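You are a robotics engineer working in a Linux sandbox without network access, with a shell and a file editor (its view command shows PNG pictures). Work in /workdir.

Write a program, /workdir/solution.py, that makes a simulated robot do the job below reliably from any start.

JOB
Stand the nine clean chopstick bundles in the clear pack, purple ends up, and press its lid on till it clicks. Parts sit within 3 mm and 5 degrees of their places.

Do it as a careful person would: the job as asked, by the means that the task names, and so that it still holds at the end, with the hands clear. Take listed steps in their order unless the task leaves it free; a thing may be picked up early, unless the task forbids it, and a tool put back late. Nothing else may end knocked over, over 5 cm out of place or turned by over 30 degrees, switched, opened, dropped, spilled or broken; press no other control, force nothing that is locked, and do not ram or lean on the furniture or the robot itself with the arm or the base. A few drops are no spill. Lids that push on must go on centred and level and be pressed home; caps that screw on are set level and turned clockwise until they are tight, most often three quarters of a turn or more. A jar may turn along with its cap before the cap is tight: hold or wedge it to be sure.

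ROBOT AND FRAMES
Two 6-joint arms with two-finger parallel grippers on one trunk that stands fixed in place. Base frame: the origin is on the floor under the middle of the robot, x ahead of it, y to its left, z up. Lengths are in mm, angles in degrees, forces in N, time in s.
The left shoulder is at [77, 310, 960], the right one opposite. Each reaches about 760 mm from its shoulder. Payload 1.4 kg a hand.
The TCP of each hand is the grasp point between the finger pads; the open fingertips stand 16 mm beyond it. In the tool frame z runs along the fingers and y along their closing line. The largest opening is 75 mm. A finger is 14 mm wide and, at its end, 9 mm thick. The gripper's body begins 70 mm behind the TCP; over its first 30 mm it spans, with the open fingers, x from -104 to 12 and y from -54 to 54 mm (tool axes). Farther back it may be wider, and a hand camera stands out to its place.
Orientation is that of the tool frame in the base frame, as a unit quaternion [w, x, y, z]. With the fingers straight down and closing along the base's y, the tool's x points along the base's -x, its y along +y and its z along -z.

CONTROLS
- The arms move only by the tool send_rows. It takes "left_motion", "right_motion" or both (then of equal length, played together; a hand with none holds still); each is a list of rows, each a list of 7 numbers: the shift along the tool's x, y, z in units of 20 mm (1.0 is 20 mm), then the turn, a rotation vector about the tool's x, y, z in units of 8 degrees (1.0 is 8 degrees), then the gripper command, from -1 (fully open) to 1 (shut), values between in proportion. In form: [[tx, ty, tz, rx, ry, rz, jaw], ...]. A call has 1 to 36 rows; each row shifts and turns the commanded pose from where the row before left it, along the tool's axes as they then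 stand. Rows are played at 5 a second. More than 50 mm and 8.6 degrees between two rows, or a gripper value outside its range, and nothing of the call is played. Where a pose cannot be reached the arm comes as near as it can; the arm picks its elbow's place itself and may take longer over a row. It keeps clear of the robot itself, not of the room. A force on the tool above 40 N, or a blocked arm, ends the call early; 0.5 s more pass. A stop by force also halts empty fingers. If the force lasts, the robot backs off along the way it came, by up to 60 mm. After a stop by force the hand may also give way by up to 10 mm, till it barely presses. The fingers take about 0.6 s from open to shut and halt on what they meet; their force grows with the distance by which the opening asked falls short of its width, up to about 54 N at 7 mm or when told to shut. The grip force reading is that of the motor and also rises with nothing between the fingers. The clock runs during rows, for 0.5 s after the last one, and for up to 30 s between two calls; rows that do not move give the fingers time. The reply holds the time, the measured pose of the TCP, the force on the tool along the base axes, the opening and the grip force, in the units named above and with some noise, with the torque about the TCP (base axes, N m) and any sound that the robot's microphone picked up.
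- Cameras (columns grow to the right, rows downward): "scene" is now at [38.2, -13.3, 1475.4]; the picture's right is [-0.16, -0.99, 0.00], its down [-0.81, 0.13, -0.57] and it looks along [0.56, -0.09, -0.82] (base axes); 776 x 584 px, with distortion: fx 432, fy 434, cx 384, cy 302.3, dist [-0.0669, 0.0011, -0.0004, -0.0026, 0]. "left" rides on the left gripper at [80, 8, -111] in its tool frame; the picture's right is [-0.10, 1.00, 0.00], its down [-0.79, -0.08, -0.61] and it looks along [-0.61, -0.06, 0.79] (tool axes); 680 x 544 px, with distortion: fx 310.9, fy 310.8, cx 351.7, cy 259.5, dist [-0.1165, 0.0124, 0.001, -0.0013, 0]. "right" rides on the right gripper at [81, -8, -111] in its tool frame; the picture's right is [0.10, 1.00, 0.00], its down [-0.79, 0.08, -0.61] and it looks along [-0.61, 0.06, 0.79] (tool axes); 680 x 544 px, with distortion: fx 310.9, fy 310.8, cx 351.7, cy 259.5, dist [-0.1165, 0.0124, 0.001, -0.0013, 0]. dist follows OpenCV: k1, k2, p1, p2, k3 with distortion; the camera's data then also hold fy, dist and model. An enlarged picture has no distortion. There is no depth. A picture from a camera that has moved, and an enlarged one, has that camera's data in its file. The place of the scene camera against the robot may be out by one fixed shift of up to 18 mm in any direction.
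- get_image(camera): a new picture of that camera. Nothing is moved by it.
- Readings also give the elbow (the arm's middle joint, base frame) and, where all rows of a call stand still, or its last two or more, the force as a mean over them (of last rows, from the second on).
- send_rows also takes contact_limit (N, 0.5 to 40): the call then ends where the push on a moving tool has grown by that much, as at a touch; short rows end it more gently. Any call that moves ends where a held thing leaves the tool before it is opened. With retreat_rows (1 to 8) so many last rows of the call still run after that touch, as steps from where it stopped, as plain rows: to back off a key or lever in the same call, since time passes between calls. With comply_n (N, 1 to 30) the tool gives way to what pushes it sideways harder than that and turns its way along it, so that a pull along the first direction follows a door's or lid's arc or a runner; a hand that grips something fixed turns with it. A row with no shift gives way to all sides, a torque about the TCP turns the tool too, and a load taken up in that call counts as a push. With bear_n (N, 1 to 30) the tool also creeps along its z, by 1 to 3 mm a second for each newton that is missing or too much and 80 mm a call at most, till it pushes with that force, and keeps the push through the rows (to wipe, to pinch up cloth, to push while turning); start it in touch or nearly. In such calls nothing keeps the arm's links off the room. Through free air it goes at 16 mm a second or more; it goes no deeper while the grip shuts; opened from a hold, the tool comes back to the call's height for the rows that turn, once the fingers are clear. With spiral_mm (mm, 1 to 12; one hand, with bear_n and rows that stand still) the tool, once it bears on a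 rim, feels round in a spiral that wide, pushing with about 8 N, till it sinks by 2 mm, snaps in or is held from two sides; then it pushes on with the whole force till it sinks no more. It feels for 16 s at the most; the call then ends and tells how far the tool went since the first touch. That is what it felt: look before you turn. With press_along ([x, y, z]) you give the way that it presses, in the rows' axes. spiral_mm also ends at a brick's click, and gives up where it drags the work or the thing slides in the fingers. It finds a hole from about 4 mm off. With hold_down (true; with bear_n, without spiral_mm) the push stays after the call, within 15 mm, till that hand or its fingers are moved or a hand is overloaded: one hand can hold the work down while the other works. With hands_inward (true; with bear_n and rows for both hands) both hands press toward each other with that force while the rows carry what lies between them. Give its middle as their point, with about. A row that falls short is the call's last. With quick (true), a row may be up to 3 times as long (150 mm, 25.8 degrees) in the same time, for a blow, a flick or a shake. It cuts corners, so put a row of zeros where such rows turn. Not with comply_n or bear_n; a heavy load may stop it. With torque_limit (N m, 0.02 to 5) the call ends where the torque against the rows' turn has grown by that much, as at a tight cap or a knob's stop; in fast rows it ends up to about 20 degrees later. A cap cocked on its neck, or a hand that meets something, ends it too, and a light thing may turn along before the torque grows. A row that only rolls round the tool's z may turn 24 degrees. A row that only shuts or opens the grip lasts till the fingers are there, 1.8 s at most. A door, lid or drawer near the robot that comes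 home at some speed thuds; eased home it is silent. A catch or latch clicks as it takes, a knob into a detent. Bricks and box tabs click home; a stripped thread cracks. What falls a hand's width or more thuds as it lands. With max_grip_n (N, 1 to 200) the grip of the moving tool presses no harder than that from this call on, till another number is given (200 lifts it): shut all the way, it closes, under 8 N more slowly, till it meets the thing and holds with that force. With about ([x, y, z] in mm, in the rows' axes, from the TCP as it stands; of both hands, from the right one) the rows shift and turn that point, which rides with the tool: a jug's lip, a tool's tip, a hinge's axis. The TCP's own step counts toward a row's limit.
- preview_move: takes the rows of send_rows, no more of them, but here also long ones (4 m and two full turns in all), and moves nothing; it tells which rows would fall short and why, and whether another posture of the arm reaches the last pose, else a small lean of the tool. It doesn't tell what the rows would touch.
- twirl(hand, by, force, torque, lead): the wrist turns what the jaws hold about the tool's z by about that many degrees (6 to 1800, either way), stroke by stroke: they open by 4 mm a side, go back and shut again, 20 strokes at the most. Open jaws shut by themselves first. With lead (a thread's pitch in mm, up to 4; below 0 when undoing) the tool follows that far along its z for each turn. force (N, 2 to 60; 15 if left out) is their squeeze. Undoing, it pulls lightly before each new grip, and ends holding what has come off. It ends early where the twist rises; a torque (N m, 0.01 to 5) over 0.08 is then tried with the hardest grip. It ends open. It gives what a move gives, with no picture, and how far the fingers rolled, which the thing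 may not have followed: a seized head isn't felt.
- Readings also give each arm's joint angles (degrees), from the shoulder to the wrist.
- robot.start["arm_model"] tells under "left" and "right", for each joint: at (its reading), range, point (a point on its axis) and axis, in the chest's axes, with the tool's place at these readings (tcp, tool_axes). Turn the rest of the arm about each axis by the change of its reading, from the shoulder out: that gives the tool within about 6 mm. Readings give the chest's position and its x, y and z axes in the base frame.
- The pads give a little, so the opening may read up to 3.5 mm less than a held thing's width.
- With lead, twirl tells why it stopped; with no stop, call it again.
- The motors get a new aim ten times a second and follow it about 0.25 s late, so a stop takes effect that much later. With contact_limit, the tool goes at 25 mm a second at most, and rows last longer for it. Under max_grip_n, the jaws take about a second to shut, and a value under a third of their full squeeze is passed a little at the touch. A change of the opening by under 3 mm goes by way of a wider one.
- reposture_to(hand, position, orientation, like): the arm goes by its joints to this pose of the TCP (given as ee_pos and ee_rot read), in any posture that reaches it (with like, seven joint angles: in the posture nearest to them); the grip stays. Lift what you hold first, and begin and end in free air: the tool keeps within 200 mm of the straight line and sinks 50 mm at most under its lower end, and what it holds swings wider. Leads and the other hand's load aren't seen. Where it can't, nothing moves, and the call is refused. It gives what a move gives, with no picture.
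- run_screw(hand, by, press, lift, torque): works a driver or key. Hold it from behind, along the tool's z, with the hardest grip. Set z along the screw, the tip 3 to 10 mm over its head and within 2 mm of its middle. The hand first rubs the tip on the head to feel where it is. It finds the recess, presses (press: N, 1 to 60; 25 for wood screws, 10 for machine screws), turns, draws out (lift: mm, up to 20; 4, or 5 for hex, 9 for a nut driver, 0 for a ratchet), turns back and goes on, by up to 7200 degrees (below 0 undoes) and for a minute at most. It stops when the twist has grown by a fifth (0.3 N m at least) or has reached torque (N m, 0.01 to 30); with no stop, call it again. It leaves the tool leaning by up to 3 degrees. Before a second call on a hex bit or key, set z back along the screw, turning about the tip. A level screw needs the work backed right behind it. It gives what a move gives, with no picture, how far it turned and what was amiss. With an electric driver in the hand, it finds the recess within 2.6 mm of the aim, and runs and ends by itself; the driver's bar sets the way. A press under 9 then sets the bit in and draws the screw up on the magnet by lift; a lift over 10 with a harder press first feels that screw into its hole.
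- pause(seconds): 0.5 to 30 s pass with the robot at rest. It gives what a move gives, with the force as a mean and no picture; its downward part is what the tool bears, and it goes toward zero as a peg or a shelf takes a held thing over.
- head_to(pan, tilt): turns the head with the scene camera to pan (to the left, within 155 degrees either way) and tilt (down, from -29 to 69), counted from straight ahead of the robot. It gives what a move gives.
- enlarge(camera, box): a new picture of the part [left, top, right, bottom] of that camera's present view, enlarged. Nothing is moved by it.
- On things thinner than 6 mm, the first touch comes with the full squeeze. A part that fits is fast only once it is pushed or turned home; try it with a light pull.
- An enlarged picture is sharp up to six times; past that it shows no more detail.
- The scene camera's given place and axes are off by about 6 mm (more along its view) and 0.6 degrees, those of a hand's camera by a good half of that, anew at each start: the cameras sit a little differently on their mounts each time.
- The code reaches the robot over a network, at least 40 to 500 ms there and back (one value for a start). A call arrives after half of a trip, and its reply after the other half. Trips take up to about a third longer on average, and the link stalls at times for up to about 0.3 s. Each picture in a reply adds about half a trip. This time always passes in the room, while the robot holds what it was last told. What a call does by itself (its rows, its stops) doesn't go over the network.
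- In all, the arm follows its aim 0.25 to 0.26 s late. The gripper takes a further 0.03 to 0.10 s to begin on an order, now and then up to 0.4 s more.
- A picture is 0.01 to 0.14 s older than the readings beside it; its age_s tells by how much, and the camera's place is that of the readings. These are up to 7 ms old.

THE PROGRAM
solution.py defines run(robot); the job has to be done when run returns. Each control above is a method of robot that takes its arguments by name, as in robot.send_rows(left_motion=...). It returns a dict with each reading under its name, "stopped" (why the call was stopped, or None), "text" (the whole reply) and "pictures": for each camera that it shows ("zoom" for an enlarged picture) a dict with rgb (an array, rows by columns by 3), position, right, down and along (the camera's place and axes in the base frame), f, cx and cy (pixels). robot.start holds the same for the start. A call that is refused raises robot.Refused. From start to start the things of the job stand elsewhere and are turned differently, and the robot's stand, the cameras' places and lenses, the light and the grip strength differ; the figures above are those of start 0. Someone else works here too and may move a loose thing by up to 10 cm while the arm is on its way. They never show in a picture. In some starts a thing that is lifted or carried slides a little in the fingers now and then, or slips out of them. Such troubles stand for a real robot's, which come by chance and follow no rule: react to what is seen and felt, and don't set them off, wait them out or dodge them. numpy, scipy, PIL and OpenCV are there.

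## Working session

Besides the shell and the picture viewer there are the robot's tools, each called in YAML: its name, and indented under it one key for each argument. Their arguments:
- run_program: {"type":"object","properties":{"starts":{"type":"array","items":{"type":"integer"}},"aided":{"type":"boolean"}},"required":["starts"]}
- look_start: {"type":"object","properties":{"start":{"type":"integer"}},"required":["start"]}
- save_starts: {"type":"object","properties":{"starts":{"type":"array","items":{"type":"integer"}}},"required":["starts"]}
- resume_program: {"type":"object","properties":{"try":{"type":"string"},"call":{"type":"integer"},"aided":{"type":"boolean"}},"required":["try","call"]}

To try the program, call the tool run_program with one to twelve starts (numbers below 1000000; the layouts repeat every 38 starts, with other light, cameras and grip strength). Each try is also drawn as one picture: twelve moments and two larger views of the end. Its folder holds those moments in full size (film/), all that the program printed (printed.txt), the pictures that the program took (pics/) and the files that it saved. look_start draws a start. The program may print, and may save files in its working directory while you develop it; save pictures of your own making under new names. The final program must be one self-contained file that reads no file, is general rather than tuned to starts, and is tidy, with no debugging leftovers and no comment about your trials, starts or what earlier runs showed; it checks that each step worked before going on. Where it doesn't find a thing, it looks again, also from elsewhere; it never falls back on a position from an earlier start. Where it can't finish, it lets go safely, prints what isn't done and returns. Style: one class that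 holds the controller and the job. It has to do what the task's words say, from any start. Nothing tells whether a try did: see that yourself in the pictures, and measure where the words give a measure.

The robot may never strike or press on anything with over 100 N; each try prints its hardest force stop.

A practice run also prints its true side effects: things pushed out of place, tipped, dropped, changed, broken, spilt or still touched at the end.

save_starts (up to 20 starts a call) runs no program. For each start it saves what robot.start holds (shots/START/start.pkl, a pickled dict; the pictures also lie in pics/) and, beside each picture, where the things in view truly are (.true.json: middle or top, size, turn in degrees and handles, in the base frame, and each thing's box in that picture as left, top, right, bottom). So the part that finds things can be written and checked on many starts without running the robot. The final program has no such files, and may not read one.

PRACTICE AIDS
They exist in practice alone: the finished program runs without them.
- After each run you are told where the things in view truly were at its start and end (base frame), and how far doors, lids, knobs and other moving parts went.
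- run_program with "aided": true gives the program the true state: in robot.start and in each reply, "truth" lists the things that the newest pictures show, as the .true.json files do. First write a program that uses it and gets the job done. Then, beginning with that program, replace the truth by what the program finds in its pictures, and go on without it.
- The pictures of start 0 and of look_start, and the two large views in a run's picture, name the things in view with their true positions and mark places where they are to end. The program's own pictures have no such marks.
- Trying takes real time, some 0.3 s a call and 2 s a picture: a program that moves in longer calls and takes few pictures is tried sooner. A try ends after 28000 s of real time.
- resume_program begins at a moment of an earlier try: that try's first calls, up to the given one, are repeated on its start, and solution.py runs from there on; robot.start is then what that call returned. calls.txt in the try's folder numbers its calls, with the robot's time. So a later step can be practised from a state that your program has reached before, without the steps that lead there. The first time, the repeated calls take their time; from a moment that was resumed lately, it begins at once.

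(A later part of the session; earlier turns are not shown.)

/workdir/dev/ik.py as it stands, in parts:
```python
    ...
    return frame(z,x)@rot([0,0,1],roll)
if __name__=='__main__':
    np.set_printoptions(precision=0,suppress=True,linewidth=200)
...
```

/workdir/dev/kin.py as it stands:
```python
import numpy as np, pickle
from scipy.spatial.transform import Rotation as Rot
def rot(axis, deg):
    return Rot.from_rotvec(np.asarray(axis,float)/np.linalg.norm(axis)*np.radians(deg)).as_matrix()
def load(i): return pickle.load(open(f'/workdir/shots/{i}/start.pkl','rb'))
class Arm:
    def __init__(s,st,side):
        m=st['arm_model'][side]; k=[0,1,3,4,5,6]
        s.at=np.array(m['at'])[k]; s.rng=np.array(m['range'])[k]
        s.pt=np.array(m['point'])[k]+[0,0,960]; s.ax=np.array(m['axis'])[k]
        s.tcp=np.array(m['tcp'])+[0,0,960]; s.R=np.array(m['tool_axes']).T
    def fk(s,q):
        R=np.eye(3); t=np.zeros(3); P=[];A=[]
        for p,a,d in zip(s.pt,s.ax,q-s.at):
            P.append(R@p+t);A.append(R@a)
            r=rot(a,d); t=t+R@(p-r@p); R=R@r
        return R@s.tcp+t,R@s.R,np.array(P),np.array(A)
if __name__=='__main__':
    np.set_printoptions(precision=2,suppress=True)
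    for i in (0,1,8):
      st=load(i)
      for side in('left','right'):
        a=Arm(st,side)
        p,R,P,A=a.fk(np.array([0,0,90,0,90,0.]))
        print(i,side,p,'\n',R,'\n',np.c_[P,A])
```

```bash
cd /workdir; d=$(ls -d runs/* | tail -1); cat $d/printed.txt; ls $d/pics | grep png
```

```text
 0.8 cmd [ 273.1  447.2 1016.9] err [0. 0. 0.] [0. 0. 0.] F [0.4, 0.7, -0.3] [0.03, 0.0, -0.02] w 75.1 None [] real 0.7
time: 0.8
left_ee_pos: [273.1, 447.2, 1016.9]
left_ee_rot: [-0.001, -0.002, 1.0, 0.005]
left_wrist_force: [0.4, 0.7, -0.3]
left_mean force: [0.35, -0.1, -0.36]
left_wrist_torque: [0.03, 0.0, -0.02]
left_gripper_width: 75.1
left_gripper_force: 0.1
left_joint angles: [-29.5, 5.5, 0.0, 90.4, 83.9, 90.5, -29.4]
left_elbow: [102.1, 320.7, 1223.8]
right_ee_pos: [250.2, -478.1, 1018.0]
right_ee_rot: [-0.002, 0.004, 1.0, -0.007]
right_wrist_force: [0.6, -0.6, -0.5]
right_mean force: [-0.03, 0.02, 0.0]
right_wrist_torque: [0.0, 0.02, -0.03]
right_gripper_width: 74.7
right_gripper_force: 0.1
right_joint angles: [-36.9, 5.0, 0.0, 90.7, 83.9, 90.8, -36.4]
right_elbow: [96.8, -324.9, 1224.4]
left joints allow a turn about the tool's z of: [90.0, -160.0]
chest position: [-0.1, 0.0, 960.0]
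chest axes: [[1.0, 0.0, 0.0], [0.0, 1.0, 0.0], [0.0, 0.0, 1.0]]
head pan, tilt: [-9.0, 55.4]
['stopped', 'text', 'time', 'left_ee_pos', 'left_ee_rot', 'left_wrist_force', 'left_mean force', 'left_wrist_torque', 'left_gripper_width', 'left_gripper_force', 'left_joint angles', 'left_elbow', 'right_ee_pos', 'right_ee_rot', 'right_wrist_force', 'right_mean force', 'right_wrist_torque', 'right_gripper_width', 'right_gripper_force', 'right_joint angles', 'right_elbow', "left joints allow a turn about the tool's z of", 'chest position', 'chest axes', 'head pan, tilt', 'pictures']
 1.6 cmd [ 273.1  447.2 1016.9] err [0. 0. 0.] [0. 0. 0.] F [-0.1, 0.6, 0.2] [0.0, 0.03, -0.02] w 75.1 None [] real 0.6
 2.4 cmd [ 273.1  447.2 1016.9] err [0. 0. 0.] [0. 0. 0.] F [0.2, 0.8, -0.5] [0.01, 0.0, 0.0] w 75.1 None [] real 0.6
 3.2 cmd [ 273.1  447.2 1016.9] err [0. 0. 0.] [0. 0. 0.] F [-0.3, -0.4, 0.1] [0.03, 0.0, 0.02] w 75.1 None [] real 0.5
 7.0 cmd [ 380.    0. 1130.] err [-1.5  3.2 -2.4] [0.1 0.6 0.1] F [-0.1, 1.2, -0.8] [0.01, 0.02, 0.0] w 38.0 None [] real 2.2
time: 7.0
left_ee_pos: [378.5, 3.2, 1127.6]
left_ee_rot: [0.639, 0.0, 0.769, 0.001]
left_wrist_force: [-0.1, 1.2, -0.8]
left_wrist_torque: [0.01, 0.02, 0.0]
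left_gripper_width: 38.0
left_gripper_force: 0.1
left_joint angles: [61.3, -0.6, 0.0, 103.4, 8.2, 149.6, 18.3]
left_elbow: [67.8, 285.8, 1223.1]
right_ee_pos: [250.1, -478.1, 1018.0]
right_ee_rot: [-0.002, 0.004, 1.0, -0.007]
right_wrist_force: [0.5, 0.2, 0.1]
right_wrist_torque: [0.01, -0.05, 0.0]
right_gripper_width: 74.7
right_gripper_force: 0.0
right_joint angles: [-36.9, 5.0, 0.0, 90.7, 83.9, 90.8, -36.4]
right_elbow: [96.8, -324.9, 1224.4]
left joints allow a turn about the tool's z of: [140.0, -100.0]
chest position: [-0.1, 0.0, 960.0]
chest axes: [[1.0, 0.0, 0.0], [0.0, 1.0, 0.0], [0.0, 0.0, 1.0]]
head pan, tilt: [-9.0, 55.4]
 7.7 cmd [ 380.    0. 1130.] err [-1.5  3.1 -2.3] [0.  0.5 0. ] F [0.2, -0.2, -0.8] [0.03, -0.01, -0.01] w 38.0 None [] real 1.4
ax0 1 8.8 cmd [ 381.    0. 1130.] err [-1.8  3.1 -1.3] [0.1 0.4 0.1] F [0.2, 0.4, -0.5] [0.0, 0.01, -0.04] w 38.0 None [] real 0.6
ax0 1 9.6 cmd [ 382.    0. 1130.] err [-3.   2.6 -1. ] [0.  0.4 0. ] F [0.2, 0.9, -0.5] [-0.01, 0.02, 0.02] w 38.0 None [] real 0.6
ax0 1 10.4 cmd [ 383.    0. 1130.] err [-2.9  2.6 -1.3] [0.  0.3 0.2] F [0.1, 0.7, -0.3] [-0.01, 0.03, -0.01] w 38.0 None [] real 0.6
ax0 1 11.2 cmd [ 384.    0. 1130.] err [-3.1  2.5 -1.2] [0.1 0.3 0.2] F [-0.7, 0.1, 0.0] [0.02, 0.02, 0.01] w 38.0 None [] real 0.6
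ax0 2 12.0 cmd [ 386.    0. 1130.] err [-3.7  1.3 -1.4] [0.1 0.3 0.1] F [0.5, -0.2, -0.9] [0.01, 0.02, 0.01] w 38.0 None [] real 0.6
ax0 2 12.8 cmd [ 388.    0. 1130.] err [-3.5  2.2 -1.1] [0.1 0.3 0.2] F [-0.3, 1.0, -0.2] [0.0, -0.02, -0.03] w 38.0 None [] real 0.6
ax0 -1 13.5 cmd [ 387.    0. 1130.] err [-2.7  1.9 -0.8] [0.1 0.2 0.2] F [-0.6, 1.2, -0.7] [0.01, -0.01, 0.0] w 38.0 None [] real 0.7
ax0 -1 14.3 cmd [ 386.    0. 1130.] err [-2.1  1.3 -0.6] [0.  0.2 0. ] F [-0.2, 0.8, 0.2] [0.02, -0.01, -0.02] w 38.0 None [] real 1.4
ax0 -1 15.1 cmd [ 385.    0. 1130.] err [-1.4  0.9 -0.6] [0.  0.2 0. ] F [0.0, 0.9, -0.1] [0.0, -0.01, -0.02] w 38.0 None [] real 0.7
ax0 -1 15.9 cmd [ 384.    0. 1130.] err [-0.7  0.6 -0.5] [0.  0.2 0. ] F [0.5, 0.0, -0.1] [0.0, -0.01, 0.03] w 38.0 None [] real 0.8
ax0 -2 16.7 cmd [ 382.    0. 1130.] err [ 0.5  0.4 -0.3] [ 0.1  0.2 -0.1] F [0.6, -0.1, -0.2] [0.01, -0.02, -0.03] w 38.0 None [] real 0.7
ax0 -2 17.5 cmd [ 380.    0. 1130.] err [ 0.8 -0.7 -0.2] [-0.   0.1 -0.2] F [0.2, 1.4, 0.2] [0.01, 0.0, -0.01] w 38.0 None [] real 0.5
ax1 1 18.3 cmd [ 380.    1. 1130.] err [ 0.8 -1.7 -0.2] [-0.   0.1 -0.2] F [-0.2, -1.1, -0.3] [-0.02, 0.02, 0.02] w 38.0 None [] real 0.5
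ax1 1 19.0 cmd [ 380.    2. 1130.] err [ 0.9 -2.5 -0.2] [-0.   0.1 -0.2] F [0.5, -0.6, 0.8] [0.01, 0.03, 0.01] w 38.0 None [] real 0.5
ax1 1 19.8 cmd [ 380.    3. 1130.] err [ 0.5 -1.7 -1.6] [ 0.2  0.2 -0. ] F [0.9, -0.5, 1.3] [-0.01, -0.02, 0.01] w 38.0 None [] real 1.5
ax1 1 20.6 cmd [ 380.    4. 1130.] err [ 0.3 -1.7 -1.3] [ 0.2  0.2 -0. ] F [0.4, -1.6, 0.8] [0.0, -0.02, -0.01] w 38.0 None [] real 0.6
ax1 2 21.4 cmd [ 380.    6. 1130.] err [-0.7 -3.2 -1.7] [ 0.2  0.2 -0.1] F [1.0, -1.5, 1.6] [0.0, 0.01, 0.01] w 38.0 None [] real 0.5
ax1 2 22.2 cmd [ 380.    8. 1130.] err [-0.7 -2.8 -0.2] [0.1 0.1 0.1] F [0.6, 0.2, 0.2] [0.06, -0.02, -0.04] w 38.0 None [] real 0.6
ax1 -1 22.9 cmd [ 380.    7. 1130.] err [-0.6 -1.8 -0.2] [0.1 0.1 0.1] F [-0.3, -0.6, 0.1] [-0.03, 0.0, -0.01] w 38.0 None [] real 0.5
ax1 -1 23.7 cmd [ 380.    6. 1130.] err [-0.9 -1.  -0.3] [0.1 0.1 0.1] F [-0.4, -0.3, 1.0] [0.01, 0.0, 0.0] w 38.0 None [] real 0.6
ax1 -1 24.5 cmd [ 380.    5. 1130.] err [-0.9 -0.2 -0.3] [0.1 0.1 0.1] F [-0.5, 0.6, -0.4] [-0.03, 0.01, -0.01] w 38.0 None [] real 0.8
ax1 -1 25.3 cmd [ 380.    4. 1130.] err [-1.4  0.4 -0.4] [ 0.1  0.1 -0.1] F [0.6, 0.7, -0.6] [0.0, -0.03, 0.0] w 38.0 None [] real 1.4
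ax1 -2 26.1 cmd [ 380.    2. 1130.] err [-1.4  1.8  0.3] [0.  0.1 0. ] F [-0.1, 0.4, -1.2] [-0.01, -0.01, -0.02] w 38.0 None [] real 0.7
ax1 -2 26.9 cmd [ 380.    0. 1130.] err [-1.1  2.6  0.1] [-0.   0.1 -0.2] F [0.2, 1.0, -0.2] [0.01, 0.0, -0.03] w 38.0 None [] real 0.7
ax2 1 27.7 cmd [ 380.    0. 1131.] err [-0.9  2.5 -0.4] [-0.1  0.1 -0.1] F [0.0, 1.1, -1.1] [-0.03, 0.01, -0.03] w 38.0 None [] real 0.6
ax2 1 28.4 cmd [ 380.    0. 1132.] err [-1.2  2.5  0.3] [-0.1 -0.  -0.1] F [-0.3, 1.5, -0.7] [-0.02, -0.04, -0.01] w 38.0 None [] real 0.5
ax2 1 29.2 cmd [ 380.    0. 1133.] err [-0.8  2.3  0.2] [-0.2 -0.  -0.1] F [0.2, 0.6, -0.6] [0.01, 0.0, 0.0] w 38.0 None [] real 0.5
ax2 1 30.0 cmd [ 380.    0. 1134.] err [-0.9  2.3  0.4] [-0.2 -0.  -0.1] F [-0.7, 1.5, 0.2] [0.01, 0.02, 0.01] w 38.0 None [] real 0.5
ax2 2 30.8 cmd [ 380.    0. 1136.] err [-1.1  2.2  1.3] [-0.2 -0.  -0.1] F [-0.7, -0.4, -0.6] [-0.02, 0.0, 0.01] w 38.0 None [] real 1.3
ax2 2 31.6 cmd [ 380.    0. 1138.] err [-1.1  2.1  0.7] [-0.2 -0.  -0.1] F [-0.2, 1.6, -0.2] [0.04, -0.01, -0.03] w 38.0 None [] real 0.6
ax2 -1 32.4 cmd [ 380.    0. 1137.] err [-1.   1.9  1.1] [-0.1 -0.  -0.1] F [-0.2, 0.7, -0.1] [0.01, 0.02, 0.0] w 38.0 None [] real 0.5
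ax2 -1 33.1 cmd [ 380.    0. 1136.] err [-1.1  1.8  2.1] [-0.1 -0.  -0.1] F [0.1, 1.0, 0.1] [-0.04, 0.0, 0.01] w 38.0 None [] real 0.5
ax2 -1 33.9 cmd [ 380.    0. 1135.] err [-1.1  1.8  3.1] [-0.1 -0.  -0.1] F [0.3, 1.1, -1.0] [-0.03, -0.03, -0.01] w 38.0 None [] real 0.5
ax2 -1 34.7 cmd [ 380.    0. 1134.] err [-1.2  1.8  4. ] [-0.1 -0.  -0.1] F [0.7, 0.5, 0.6] [0.01, 0.01, 0.01] w 38.0 None [] real 0.5
ax2 -2 35.5 cmd [ 380.    0. 1132.] err [-0.9  1.7  3.4] [-0.2 -0.  -0.1] F [-0.5, 0.0, 0.3] [0.0, 0.01, 0.0] w 38.0 None [] real 0.5
ax2 -2 36.3 cmd [ 380.    0. 1130.] err [-0.8  1.7  4.1] [-0.1 -0.  -0.1] F [-0.7, 0.1, 0.6] [0.02, 0.01, 0.01] w 38.0 None [] real 1.2
 39.5 cmd [ 400.  130. 1100.] err [-4.2 -0.6 -0.2] [ 0.4  0.  -0.3] F [-1.5, -1.0, -0.5] [0.05, 0.04, -0.01] w 38.0 None [] real 1.7
 42.6 cmd [ 300. -160. 1000.] err [-3.3 -1.6  0.9] [0.2 0.7 0.2] F [-0.4, -0.9, -0.2] [0.02, 0.04, 0.03] w 38.1 None [] real 1.5
right hand would fall short: row 1 (row 1: joint 4 at its end (1 is at the shoulder); short by 171.0 mm and 0.0 degrees; no clear posture reaches the last pose from here)
000_left.png
000_right.png
000_scene.png
008_scene.png
009_left.png
052_scene.png
053_left.png
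054_zoom.png
056_scene.png
057_right.png
058_left.png
```

```bash
cd /workdir; cat > dev/mont.py <<'E'
import sys,cv2,numpy as np
def mont(files,out,cols=2,w=776):
    ims=[]
    for f in files:
        im=cv2.imread(f) if isinstance(f,str) else f
        h=int(w*0.76); s=min(w/im.shape[1],h/im.shape[0])
        im=cv2.resize(im,None,fx=s,fy=s,interpolation=cv2.INTER_AREA if s<1 else cv2.INTER_CUBIC)
        c=np.zeros((h,w,3),np.uint8); c[:im.shape[0],:im.shape[1]]=im[:h,:w]
        if isinstance(f,str): cv2.putText(c,'/'.join(f.split('/')[-3::2])[-30:],(4,16),0,0.5,(0,255,255),1)
        ims.append(c)
    while len(ims)%cols: ims.append(np.zeros_like(ims[0]))
    cv2.imwrite(out,np.vstack([np.hstack(ims[i:i+cols]) for i in range(0,len(ims),cols)]))
if __name__=='__main__':
    mont(sys.argv[3:],'/workdir/pics/m.png',int(sys.argv[1]),int(sys.argv[2]))
E
d=runs/004_start0/pics; python3 dev/mont.py 2 776 $d/008_scene.png $d/009_left.png $d/054_zoom.png $d/056_scene.png $d/057_right.png $d/058_left.png
```

```text
(no output)
```

View /workdir/pics/m.png

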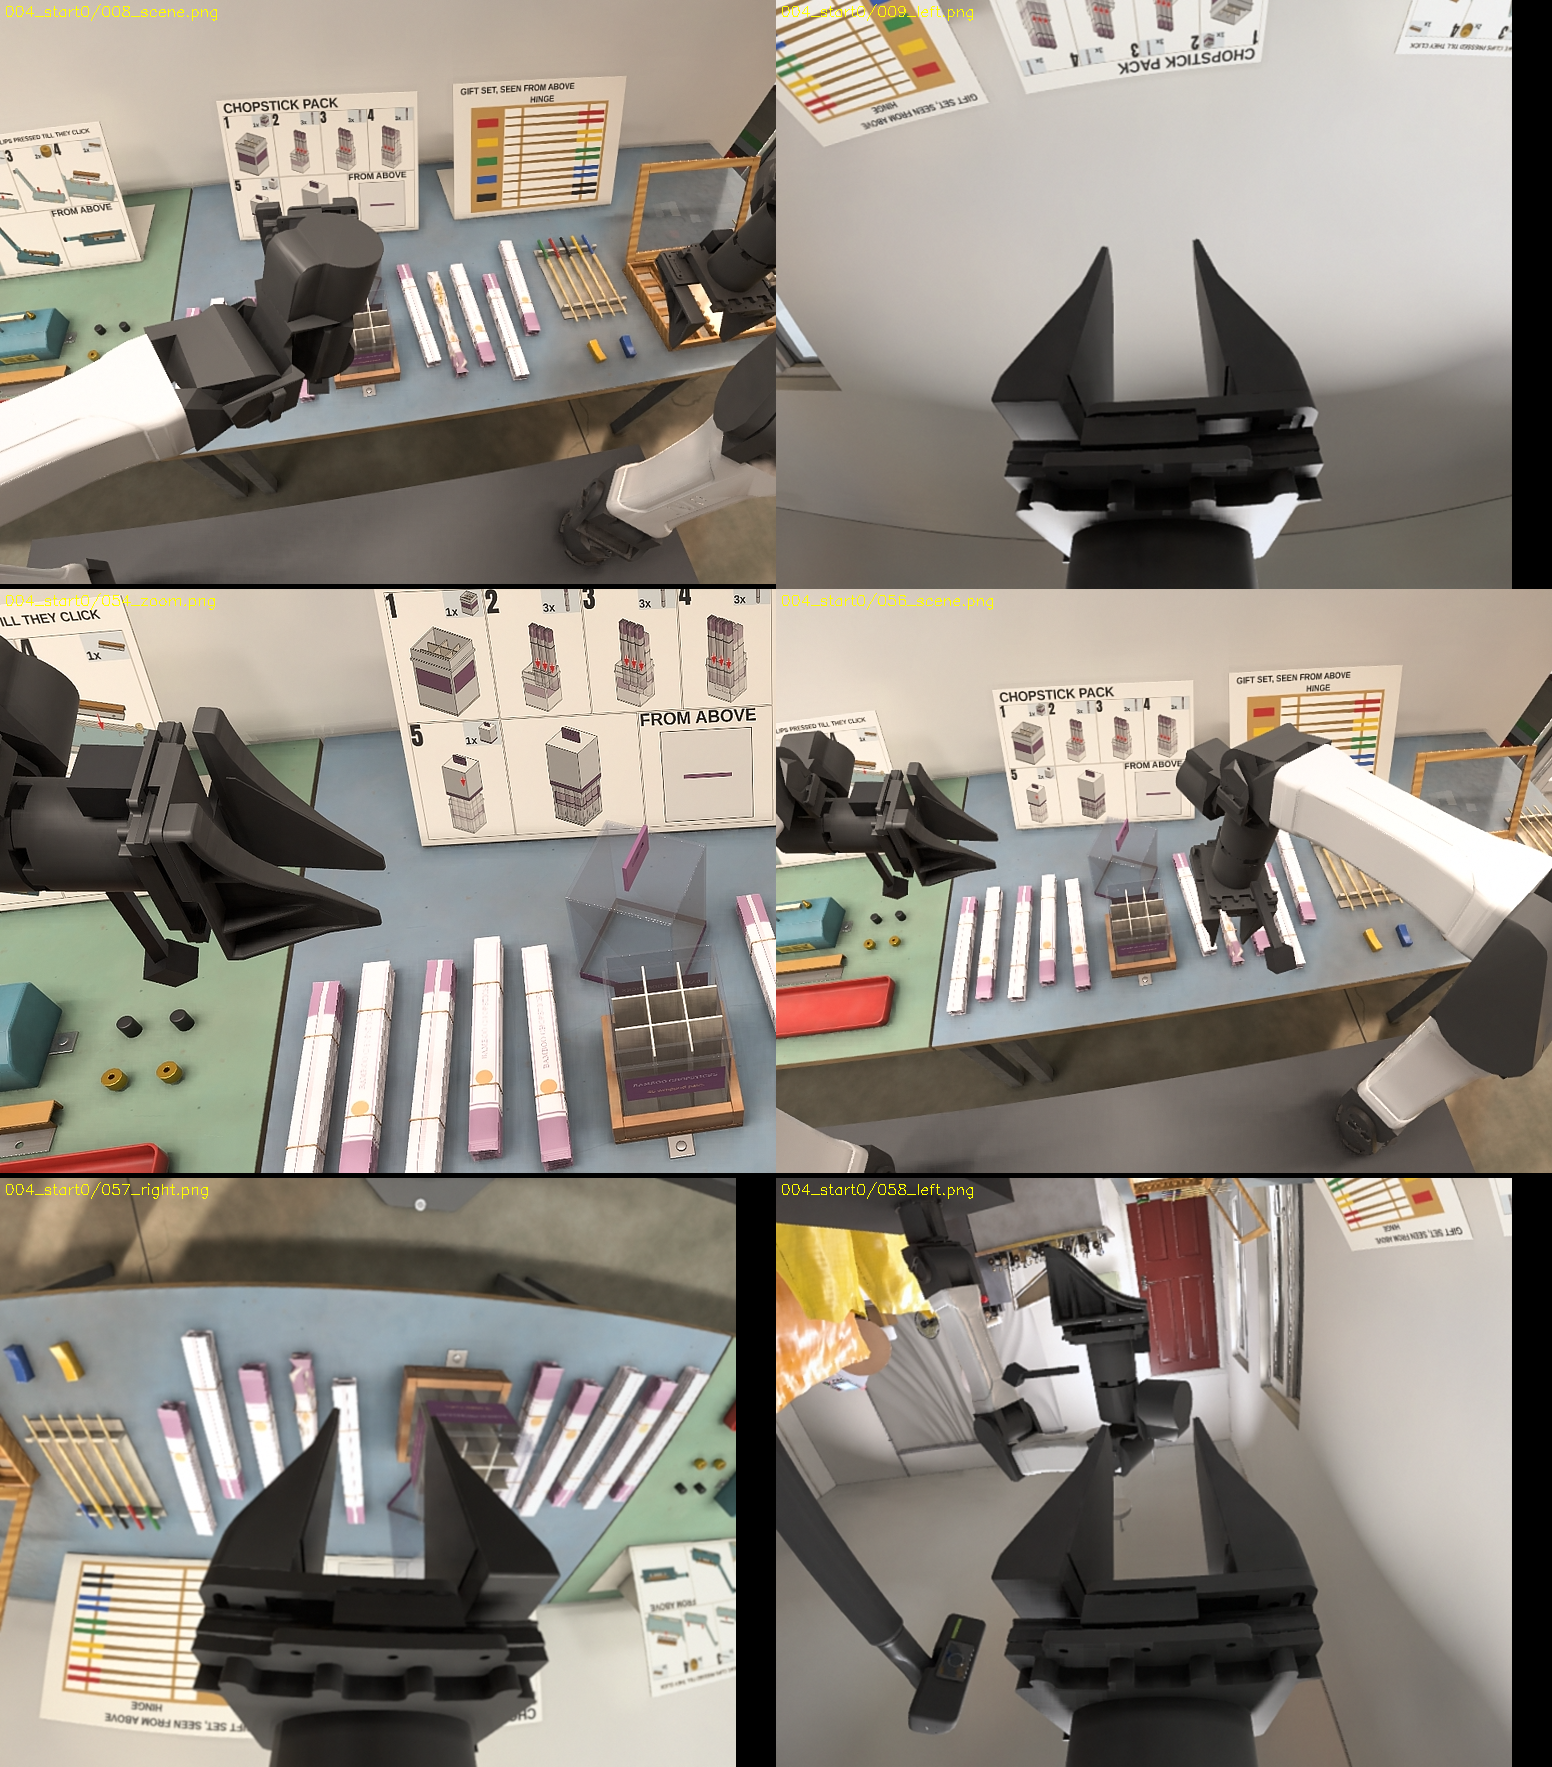

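```bash
cd /workdir/dev; cat > boxcal.py <<'E'
import json,numpy as np,cv2,itertools
from kin import *
from scipy.optimize import least_squares
np.set_printoptions(precision=1,suppress=True,linewidth=200)
def corners(t):
    s=np.array(t['size'])/2; c=np.array(t['centre'])
    if t['tilt']==90: s=s[[0,2,1]]
    R=rot([0,0,1],t['yaw'])
    return np.array([c+R@(s*k) for k in itertools.product((-1,1),repeat=3)])
def proj(c,P,dp=np.zeros(3),dr=np.zeros(3)):
    R=np.array([c['right'],c['down'],c['along']]).T
    R=Rot.from_rotvec(np.radians(dr)).as_matrix()@R
    Q=(P-c['position']-dp)@R; x=Q[:,0]/Q[:,2];y=Q[:,1]/Q[:,2]; r=x*x+y*y
    k1,k2,p1,p2,_=c['dist']; g=1+k1*r+k2*r*r
    return np.c_[c['f']*(x*g+2*p1*x*y+p2*(r+2*x*x))+c['cx'],c['fy']*(y*g+p1*(r+2*y*y)+2*p2*x*y)+c['cy']]
for i in range(20):
    st=load(i); line='%2d'%i
    for cam in('scene','left','right'):
        c=st['pictures'][cam]; T=json.load(open(f'../shots/{i}/pics/000_{cam}.true.json'))['things']
        H,W=c['rgb'].shape[:2]
        T=[t for t in T if t['box'][0]>20 and t['box'][1]>20 and t['box'][2]<W-20 and t['box'][3]<H-20 and t.get('tilt') in(0,90) and ('bundle' in t['name'] or 'rest' in t['name'] or 'nut' in t['name'] or 'clear' in t['name'])]
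        def res(v):
            o=[]
            for t in T:
                u=proj(c,corners(t),v[:3],v[3:]); o+=list(np.r_[u.min(0),u.max(0)]-t['box'])
            return np.array(o)
        r=least_squares(res,np.zeros(6),loss='soft_l1'); v=r.x
        line+=f' | {cam[0]} {v[:3]} {v[3:]} {np.median(abs(r.fun)):.1f}'
        if cam!='scene':
            d=np.array(st[cam+'_ee_pos'])-c['position']; line+=f' tcp {v[:3]+Rot.from_rotvec(np.radians(v[3:])).apply(d)-d}'
    print(line)
E
python3 boxcal.py
```

```text
Traceback (most recent call last):
  File "/workdir/dev/boxcal.py", line 21, in <module>
    T=[t for t in T if t['box'][0]>20 and t['box'][1]>20 and t['box'][2]<W-20 and t['box'][3]<H-20 and t.get('tilt') in(0,90) and ('bundle' in t['name'] or 'rest' in t['name'] or 'nut' in t['name'] or 'clear' in t['name'])]
                       ~^^^^^^^
KeyError: 'box'
```

```bash
cd /workdir/dev; sed -i "s/T=\[t for t in T if t\['box'\]/T=[t for t in T if 'box' in t and t['box']/" boxcal.py; python3 boxcal.py; python3 -c "
import json
for t in json.load(open('../shots/1/pics/000_scene.true.json'))['things']: print(t)"
```

```text
 0 | s [-12.   -6.    3.7] [-0.6 -1.4  0. ] 0.5 | l [-26.2   8.9 -10.2] [-1.6 -4.2 -0.6] 1.0 tcp [-18.5   5.   -3.8] | r [-18.6 -12.1 -18.9] [ 0.7 -6.1 -1.8] 1.0 tcp [ -7.2 -13.4  -9.8]
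 1 | s [-17.8  -5.3  10.8] [-0.4 -0.3  0.5] 0.7 | l [-18.4  12.5 -15.5] [-0.5 -3.7 -1.7] 1.0 tcp [-11.8   9.1 -10. ] | r [-27.    2.9 -17.8] [ 2.3 -8.6  0.8] 2.0 tcp [-11.6   8.3  -3.9]
 2 | s [-5.9  3.1  2.4] [-0.2 -0.8  0.4] 0.4 | l [-47.7  -1.7 -35.5] [-2.4 -6.9 -0.8] 1.5 tcp [-35.3  -7.3 -24.5] | r [-23.4   2.9  -2.7] [ 0.1 -3.2 -1. ] 1.0 tcp [-17.3   1.5   2. ]
 3 | s [-0.2 -2.6  3.1] [-0.9 -0.7 -0.3] 0.3 | l [-43.1 -41.1 -27.1] [ 5.4 -5.   1.3] 2.1 tcp [-33.7 -29.  -19.7] | r [-24.5   4.9 -11.5] [ 0.4 -2.8 -0.8] 0.9 tcp [-19.    4.5  -7.4]
 4 | s [ -6.3 -10.6   0.7] [-0.  -0.3  0.1] 0.4 | l [-23.  -10.7  -5.4] [ 0.9 -2.9  2.5] 1.3 tcp [-17.4  -5.4  -1.2] | r [-6.4  6.3  4.5] [1.1 1.4 1.1] 0.8 tcp [-9.4 10.   2.7]
 5 | s [-21.2  12.6   4. ] [-0.4 -1.6  0.1] 1.0 | l [-30.8   3.  -11.9] [-1.1 -5.9 -3.2] 2.0 tcp [-20.5  -3.9  -2.9] | r [ 3.1 -0.6  7.5] [-2.7  3.7 -3.1] 1.6 tcp [ -3.9 -10.1   2.3]
 6 | s [ 6.9  4.4 -9.4] [ 0.2 -1.1 -0.1] 0.5 | l [-17.5  -8.4 -12. ] [-0.7 -0.8  0.9] 1.2 tcp [-15.9  -8.4 -10.9] | r [-25.7   1.4   4.7] [-2.5 -0.8  4.2] 1.0 tcp [-24.7   2.5   5.5]
 7 | s [-33.1  -1.    3.3] [-0.9 -1.   0.2] 0.5 | l [  0.4 -12.7  -5.6] [1.4 1.5 0.8] 1.1 tcp [-2.5 -8.9 -7.8] | r [-53.   30.4 -21.4] [-3.4 -8.1 -2.6] 1.6 tcp [-38.2  20.1  -9. ]
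 8 | s [-28.7   2.5 -17.7] [-0.3 -2.6  0.6] 0.8 | l [-7.  -6.7 -2.6] [ 0.4 -1.1  0.4] 1.4 tcp [-4.8 -5.3 -1.1] | r [-27.8  12.1 -13.8] [-3.5 -7.5 -1.2] 2.2 tcp [-14.    3.9  -2.7]
 9 | s [-29.3   6.1  -4.7] [ 0.5 -1.8  0.2] 0.4 | l [-2.4 -8.4 -2.2] [-3.3  1.1  0.1] 0.7 tcp [ -4.4 -14.6  -3.2] | r [-33.6  25.9   2.1] [-1.8 -4.4 -3. ] 1.3 tcp [-25.3  17.9   8.5]
10 | s [-10.7  -0.6  -8.6] [-0.4 -1.2 -0.5] 0.5 | l [-10.9   1.1  -4.7] [-1.  -0.7  0.5] 0.9 tcp [-9.5 -0.2 -3.7] | r [-4.7  1.8 -5.7] [ 0.4 -1.   0.3] 1.2 tcp [-2.8  3.  -4.2]
11 | s [ -8.6   6.8 -10.5] [-0.1 -1.   0.1] 0.4 | l [-5.2 -1.1 -3.8] [-1.8 -0.6  2.9] 0.6 tcp [-3.8 -0.4 -2.8] | r [-11.9   0.6 -10.8] [-0.4 -2.2 -1.4] 0.7 tcp [-7.5 -2.1 -7.6]
12 | s [-27.4  18.4   4.3] [-0.9 -1.9 -0. ] 0.8 | l [-34.5  13.4 -20.4] [-2.2 -7.8 -2.1] 1.4 tcp [-20.6   6.2  -8.1] | r [-39.1   0.2 -22.1] [-0.6 -7.4  0.8] 2.7 tcp [-25.6   0.3 -11. ]
13 | s [-11.4  -7.9  -1.7] [-0.2 -1.1 -0.6] 0.5 | l [-31.    6.  -12.5] [ 0.2 -7.1  0.6] 1.5 tcp [-18.2   7.3  -1.5] | r [-15.5  16.1  -2.7] [-0.3 -2.7 -6.3] 1.3 tcp [-10.3   6.5   1.1]
14 | s [-23.9   0.4 -19.2] [-0.6 -2.1 -0.5] 0.9 | l [-11.4   6.5   0.2] [-0.4  0.2 -3.7] 1.7 tcp [-12.4   0.6  -0. ] | r [-10.5  -1.1  -7.2] [-2.2 -1.4  0.2] 1.5 tcp [-7.9 -5.1 -5.5]
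15 | s [  2.8  -1.7 -14.6] [ 0.3 -1.2  0.3] 0.4 | l [  3.3 -12.8   8. ] [1.6 4.7 1.2] 0.7 tcp [-5.8 -8.   1.7] | r [-8.1  1.  -9.8] [ 0.9 -1.5 -0.3] 0.7 tcp [-5.1  2.3 -7.4]
16 | s [-13.9   5.   -2.5] [-0.1 -1.1 -0.1] 0.4 | l [-3.1  8.6 -5.9] [ 0.3 -1.1 -0.1] 1.1 tcp [-0.9  8.9 -4.4] | r [-8.5 -4.7 -0.7] [ 1.1 -2.6 -1.9] 0.4 tcp [-3.4 -5.3  3.2]
17 | s [-8.9 -8.8  9.6] [-0.1 -0.3 -0.4] 0.4 | l [-22.3  -8.8 -20.3] [ 0.6 -3.1 -0.4] 1.3 tcp [-16.6  -8.3 -15.9] | r [-28.7  31.3 -15.6] [-2.3 -2.9 -4.7] 0.6 tcp [-23.2  20.1 -11.5]
18 | s [-14.8   8.4 -10.6] [-0.6 -1.3 -0.1] 0.5 | l [-6.9 -3.7 -4.2] [-0.6  0.1  2. ] 1.2 tcp [-6.9 -2.  -4.3] | r [-1.9 -4.8 -0.8] [2.4 0.2 3.7] 0.9 tcp [-3.1  5.1 -0.6]
19 | s [-9.1 -7.4 -3.3] [ 0.8 -0.8  0.2] 0.8 | l [-23.4  11.4 -21.1] [-3.6 -4.9 -1.9] 0.8 tcp [-14.8   2.1 -13.3] | r [-14.9  -1.2  -2.8] [-1.4 -1.6  0.9] 2.0 tcp [-12.   -2.5  -0.6]
{'name': 'chopstick bundle', 'centre': [514.0, -39.0, 752.0], 'size': [26.0, 25.0, 240.0], 'yaw': -81.0, 'tilt': 90, 'foot_top_z': [740.0, 765.0], 'box': [313, 254, 361, 352]}
{'name': 'chopstick bundle', 'centre': [435.0, 22.0, 752.0], 'size': [26.0, 25.0, 240.0], 'yaw': -91.0, 'tilt': 90, 'foot_top_z': [740.0, 765.0], 'box': [298, 285, 328, 398]}
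{'name': 'chopstick bundle', 'centre': [412.0, 87.0, 752.0], 'size': [26.0, 25.0, 240.0], 'yaw': -91.0, 'tilt': 90, 'foot_top_z': [740.0, 765.0], 'box': [268, 300, 294, 419]}
{'name': 'chopstick bundle', 'centre': [453.0, 136.0, 752.0], 'size': [26.0, 25.0, 240.0], 'yaw': -91.0, 'tilt': 90, 'foot_top_z': [740.0, 765.0], 'box': [243, 289, 264, 403]}
{'name': 'chopstick bundle', 'centre': [424.0, 192.0, 752.0], 'size': [26.0, 25.0, 240.0], 'yaw': -89.0, 'tilt': 90, 'foot_top_z': [740.0, 765.0], 'box': [214, 306, 238, 424]}
{'name': 'chopstick bundle', 'centre': [420.0, -269.0, 752.0], 'size': [26.0, 25.0, 240.0], 'yaw': -87.0, 'tilt': 90, 'foot_top_z': [740.0, 765.0], 'box': [428, 267, 484, 372]}
{'name': 'chopstick bundle', 'centre': [444.0, -379.0, 752.0], 'size': [26.0, 25.0, 240.0], 'yaw': -89.0, 'tilt': 90, 'foot_top_z': [740.0, 765.0], 'box': [473, 257, 530, 350]}
{'name': 'chopstick bundle', 'centre': [449.0, -439.0, 752.0], 'size': [26.0, 25.0, 240.0], 'yaw': -91.0, 'tilt': 90, 'foot_top_z': [740.0, 765.0], 'box': [511, 269, 554, 343]}
{'name': 'chopstick bundle', 'centre': [467.0, -511.0, 752.0], 'size': [26.0, 25.0, 240.0], 'yaw': -96.0, 'tilt': 90, 'foot_top_z': [740.0, 765.0], 'box': [533, 233, 577, 328]}
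{'name': 'clear lid', 'centre': [575.0, -170.0, 822.0], 'size': [104.0, 104.0, 165.0], 'yaw': 98.0, 'tilt': 0, 'foot_top_z': [740.0, 905.0], 'box': [358, 205, 425, 295]}
{'name': 'clear pack', 'centre': [385.0, -150.0, 818.0], 'size': [103.0, 103.0, 140.0], 'yaw': -90.0, 'tilt': 0, 'foot_top_z': [748.0, 888.0], 'box': [371, 280, 442, 367]}
{'name': 'spoilt bundle', 'centre': [433.0, -324.0, 752.0], 'size': [26.0, 25.0, 240.0], 'yaw': -89.0, 'tilt': 90, 'foot_top_z': [740.0, 765.0], 'box': [458, 258, 505, 361]}
{'name': 'scrap tray', 'centre': [335.0, 445.0, 752.0], 'size': [270.0, 90.0, 25.0], 'yaw': -90.0, 'tilt': 0, 'foot_top_z': [740.0, 765.0], 'box': [1, 389, 165, 478]}
{'name': 'thumb nut', 'centre': [460.0, 325.0, 747.0], 'size': [19.0, 19.0, 15.0], 'yaw': -90.0, 'tilt': 0, 'foot_top_z': [740.0, 755.0], 'box': [151, 352, 164, 364]}
{'name': 'thumb nut', 'centre': [460.0, 375.0, 747.0], 'size': [19.0, 19.0, 15.0], 'yaw': -90.0, 'tilt': 0, 'foot_top_z': [740.0, 755.0], 'box': [126, 358, 138, 369]}
{'name': 'cover clip', 'centre': [520.0, 325.0, 749.0], 'size': [16.0, 16.0, 18.0], 'yaw': -90.0, 'tilt': 0, 'foot_top_z': [740.0, 758.0], 'box': [154, 326, 165, 338]}
```

```bash
cd /workdir; python3 - <<'E'
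import sys; sys.path.insert(0,'dev')
from mont import mont
mont([f'shots/{i}/pics/000_scene.png' for i in range(1,21)],'pics/m.png',4,480)
mont([f'shots/{i}/pics/000_scene.png' for i in range(21,38)],'pics/m2.png',4,480)
E
```

```text
(no output)
```

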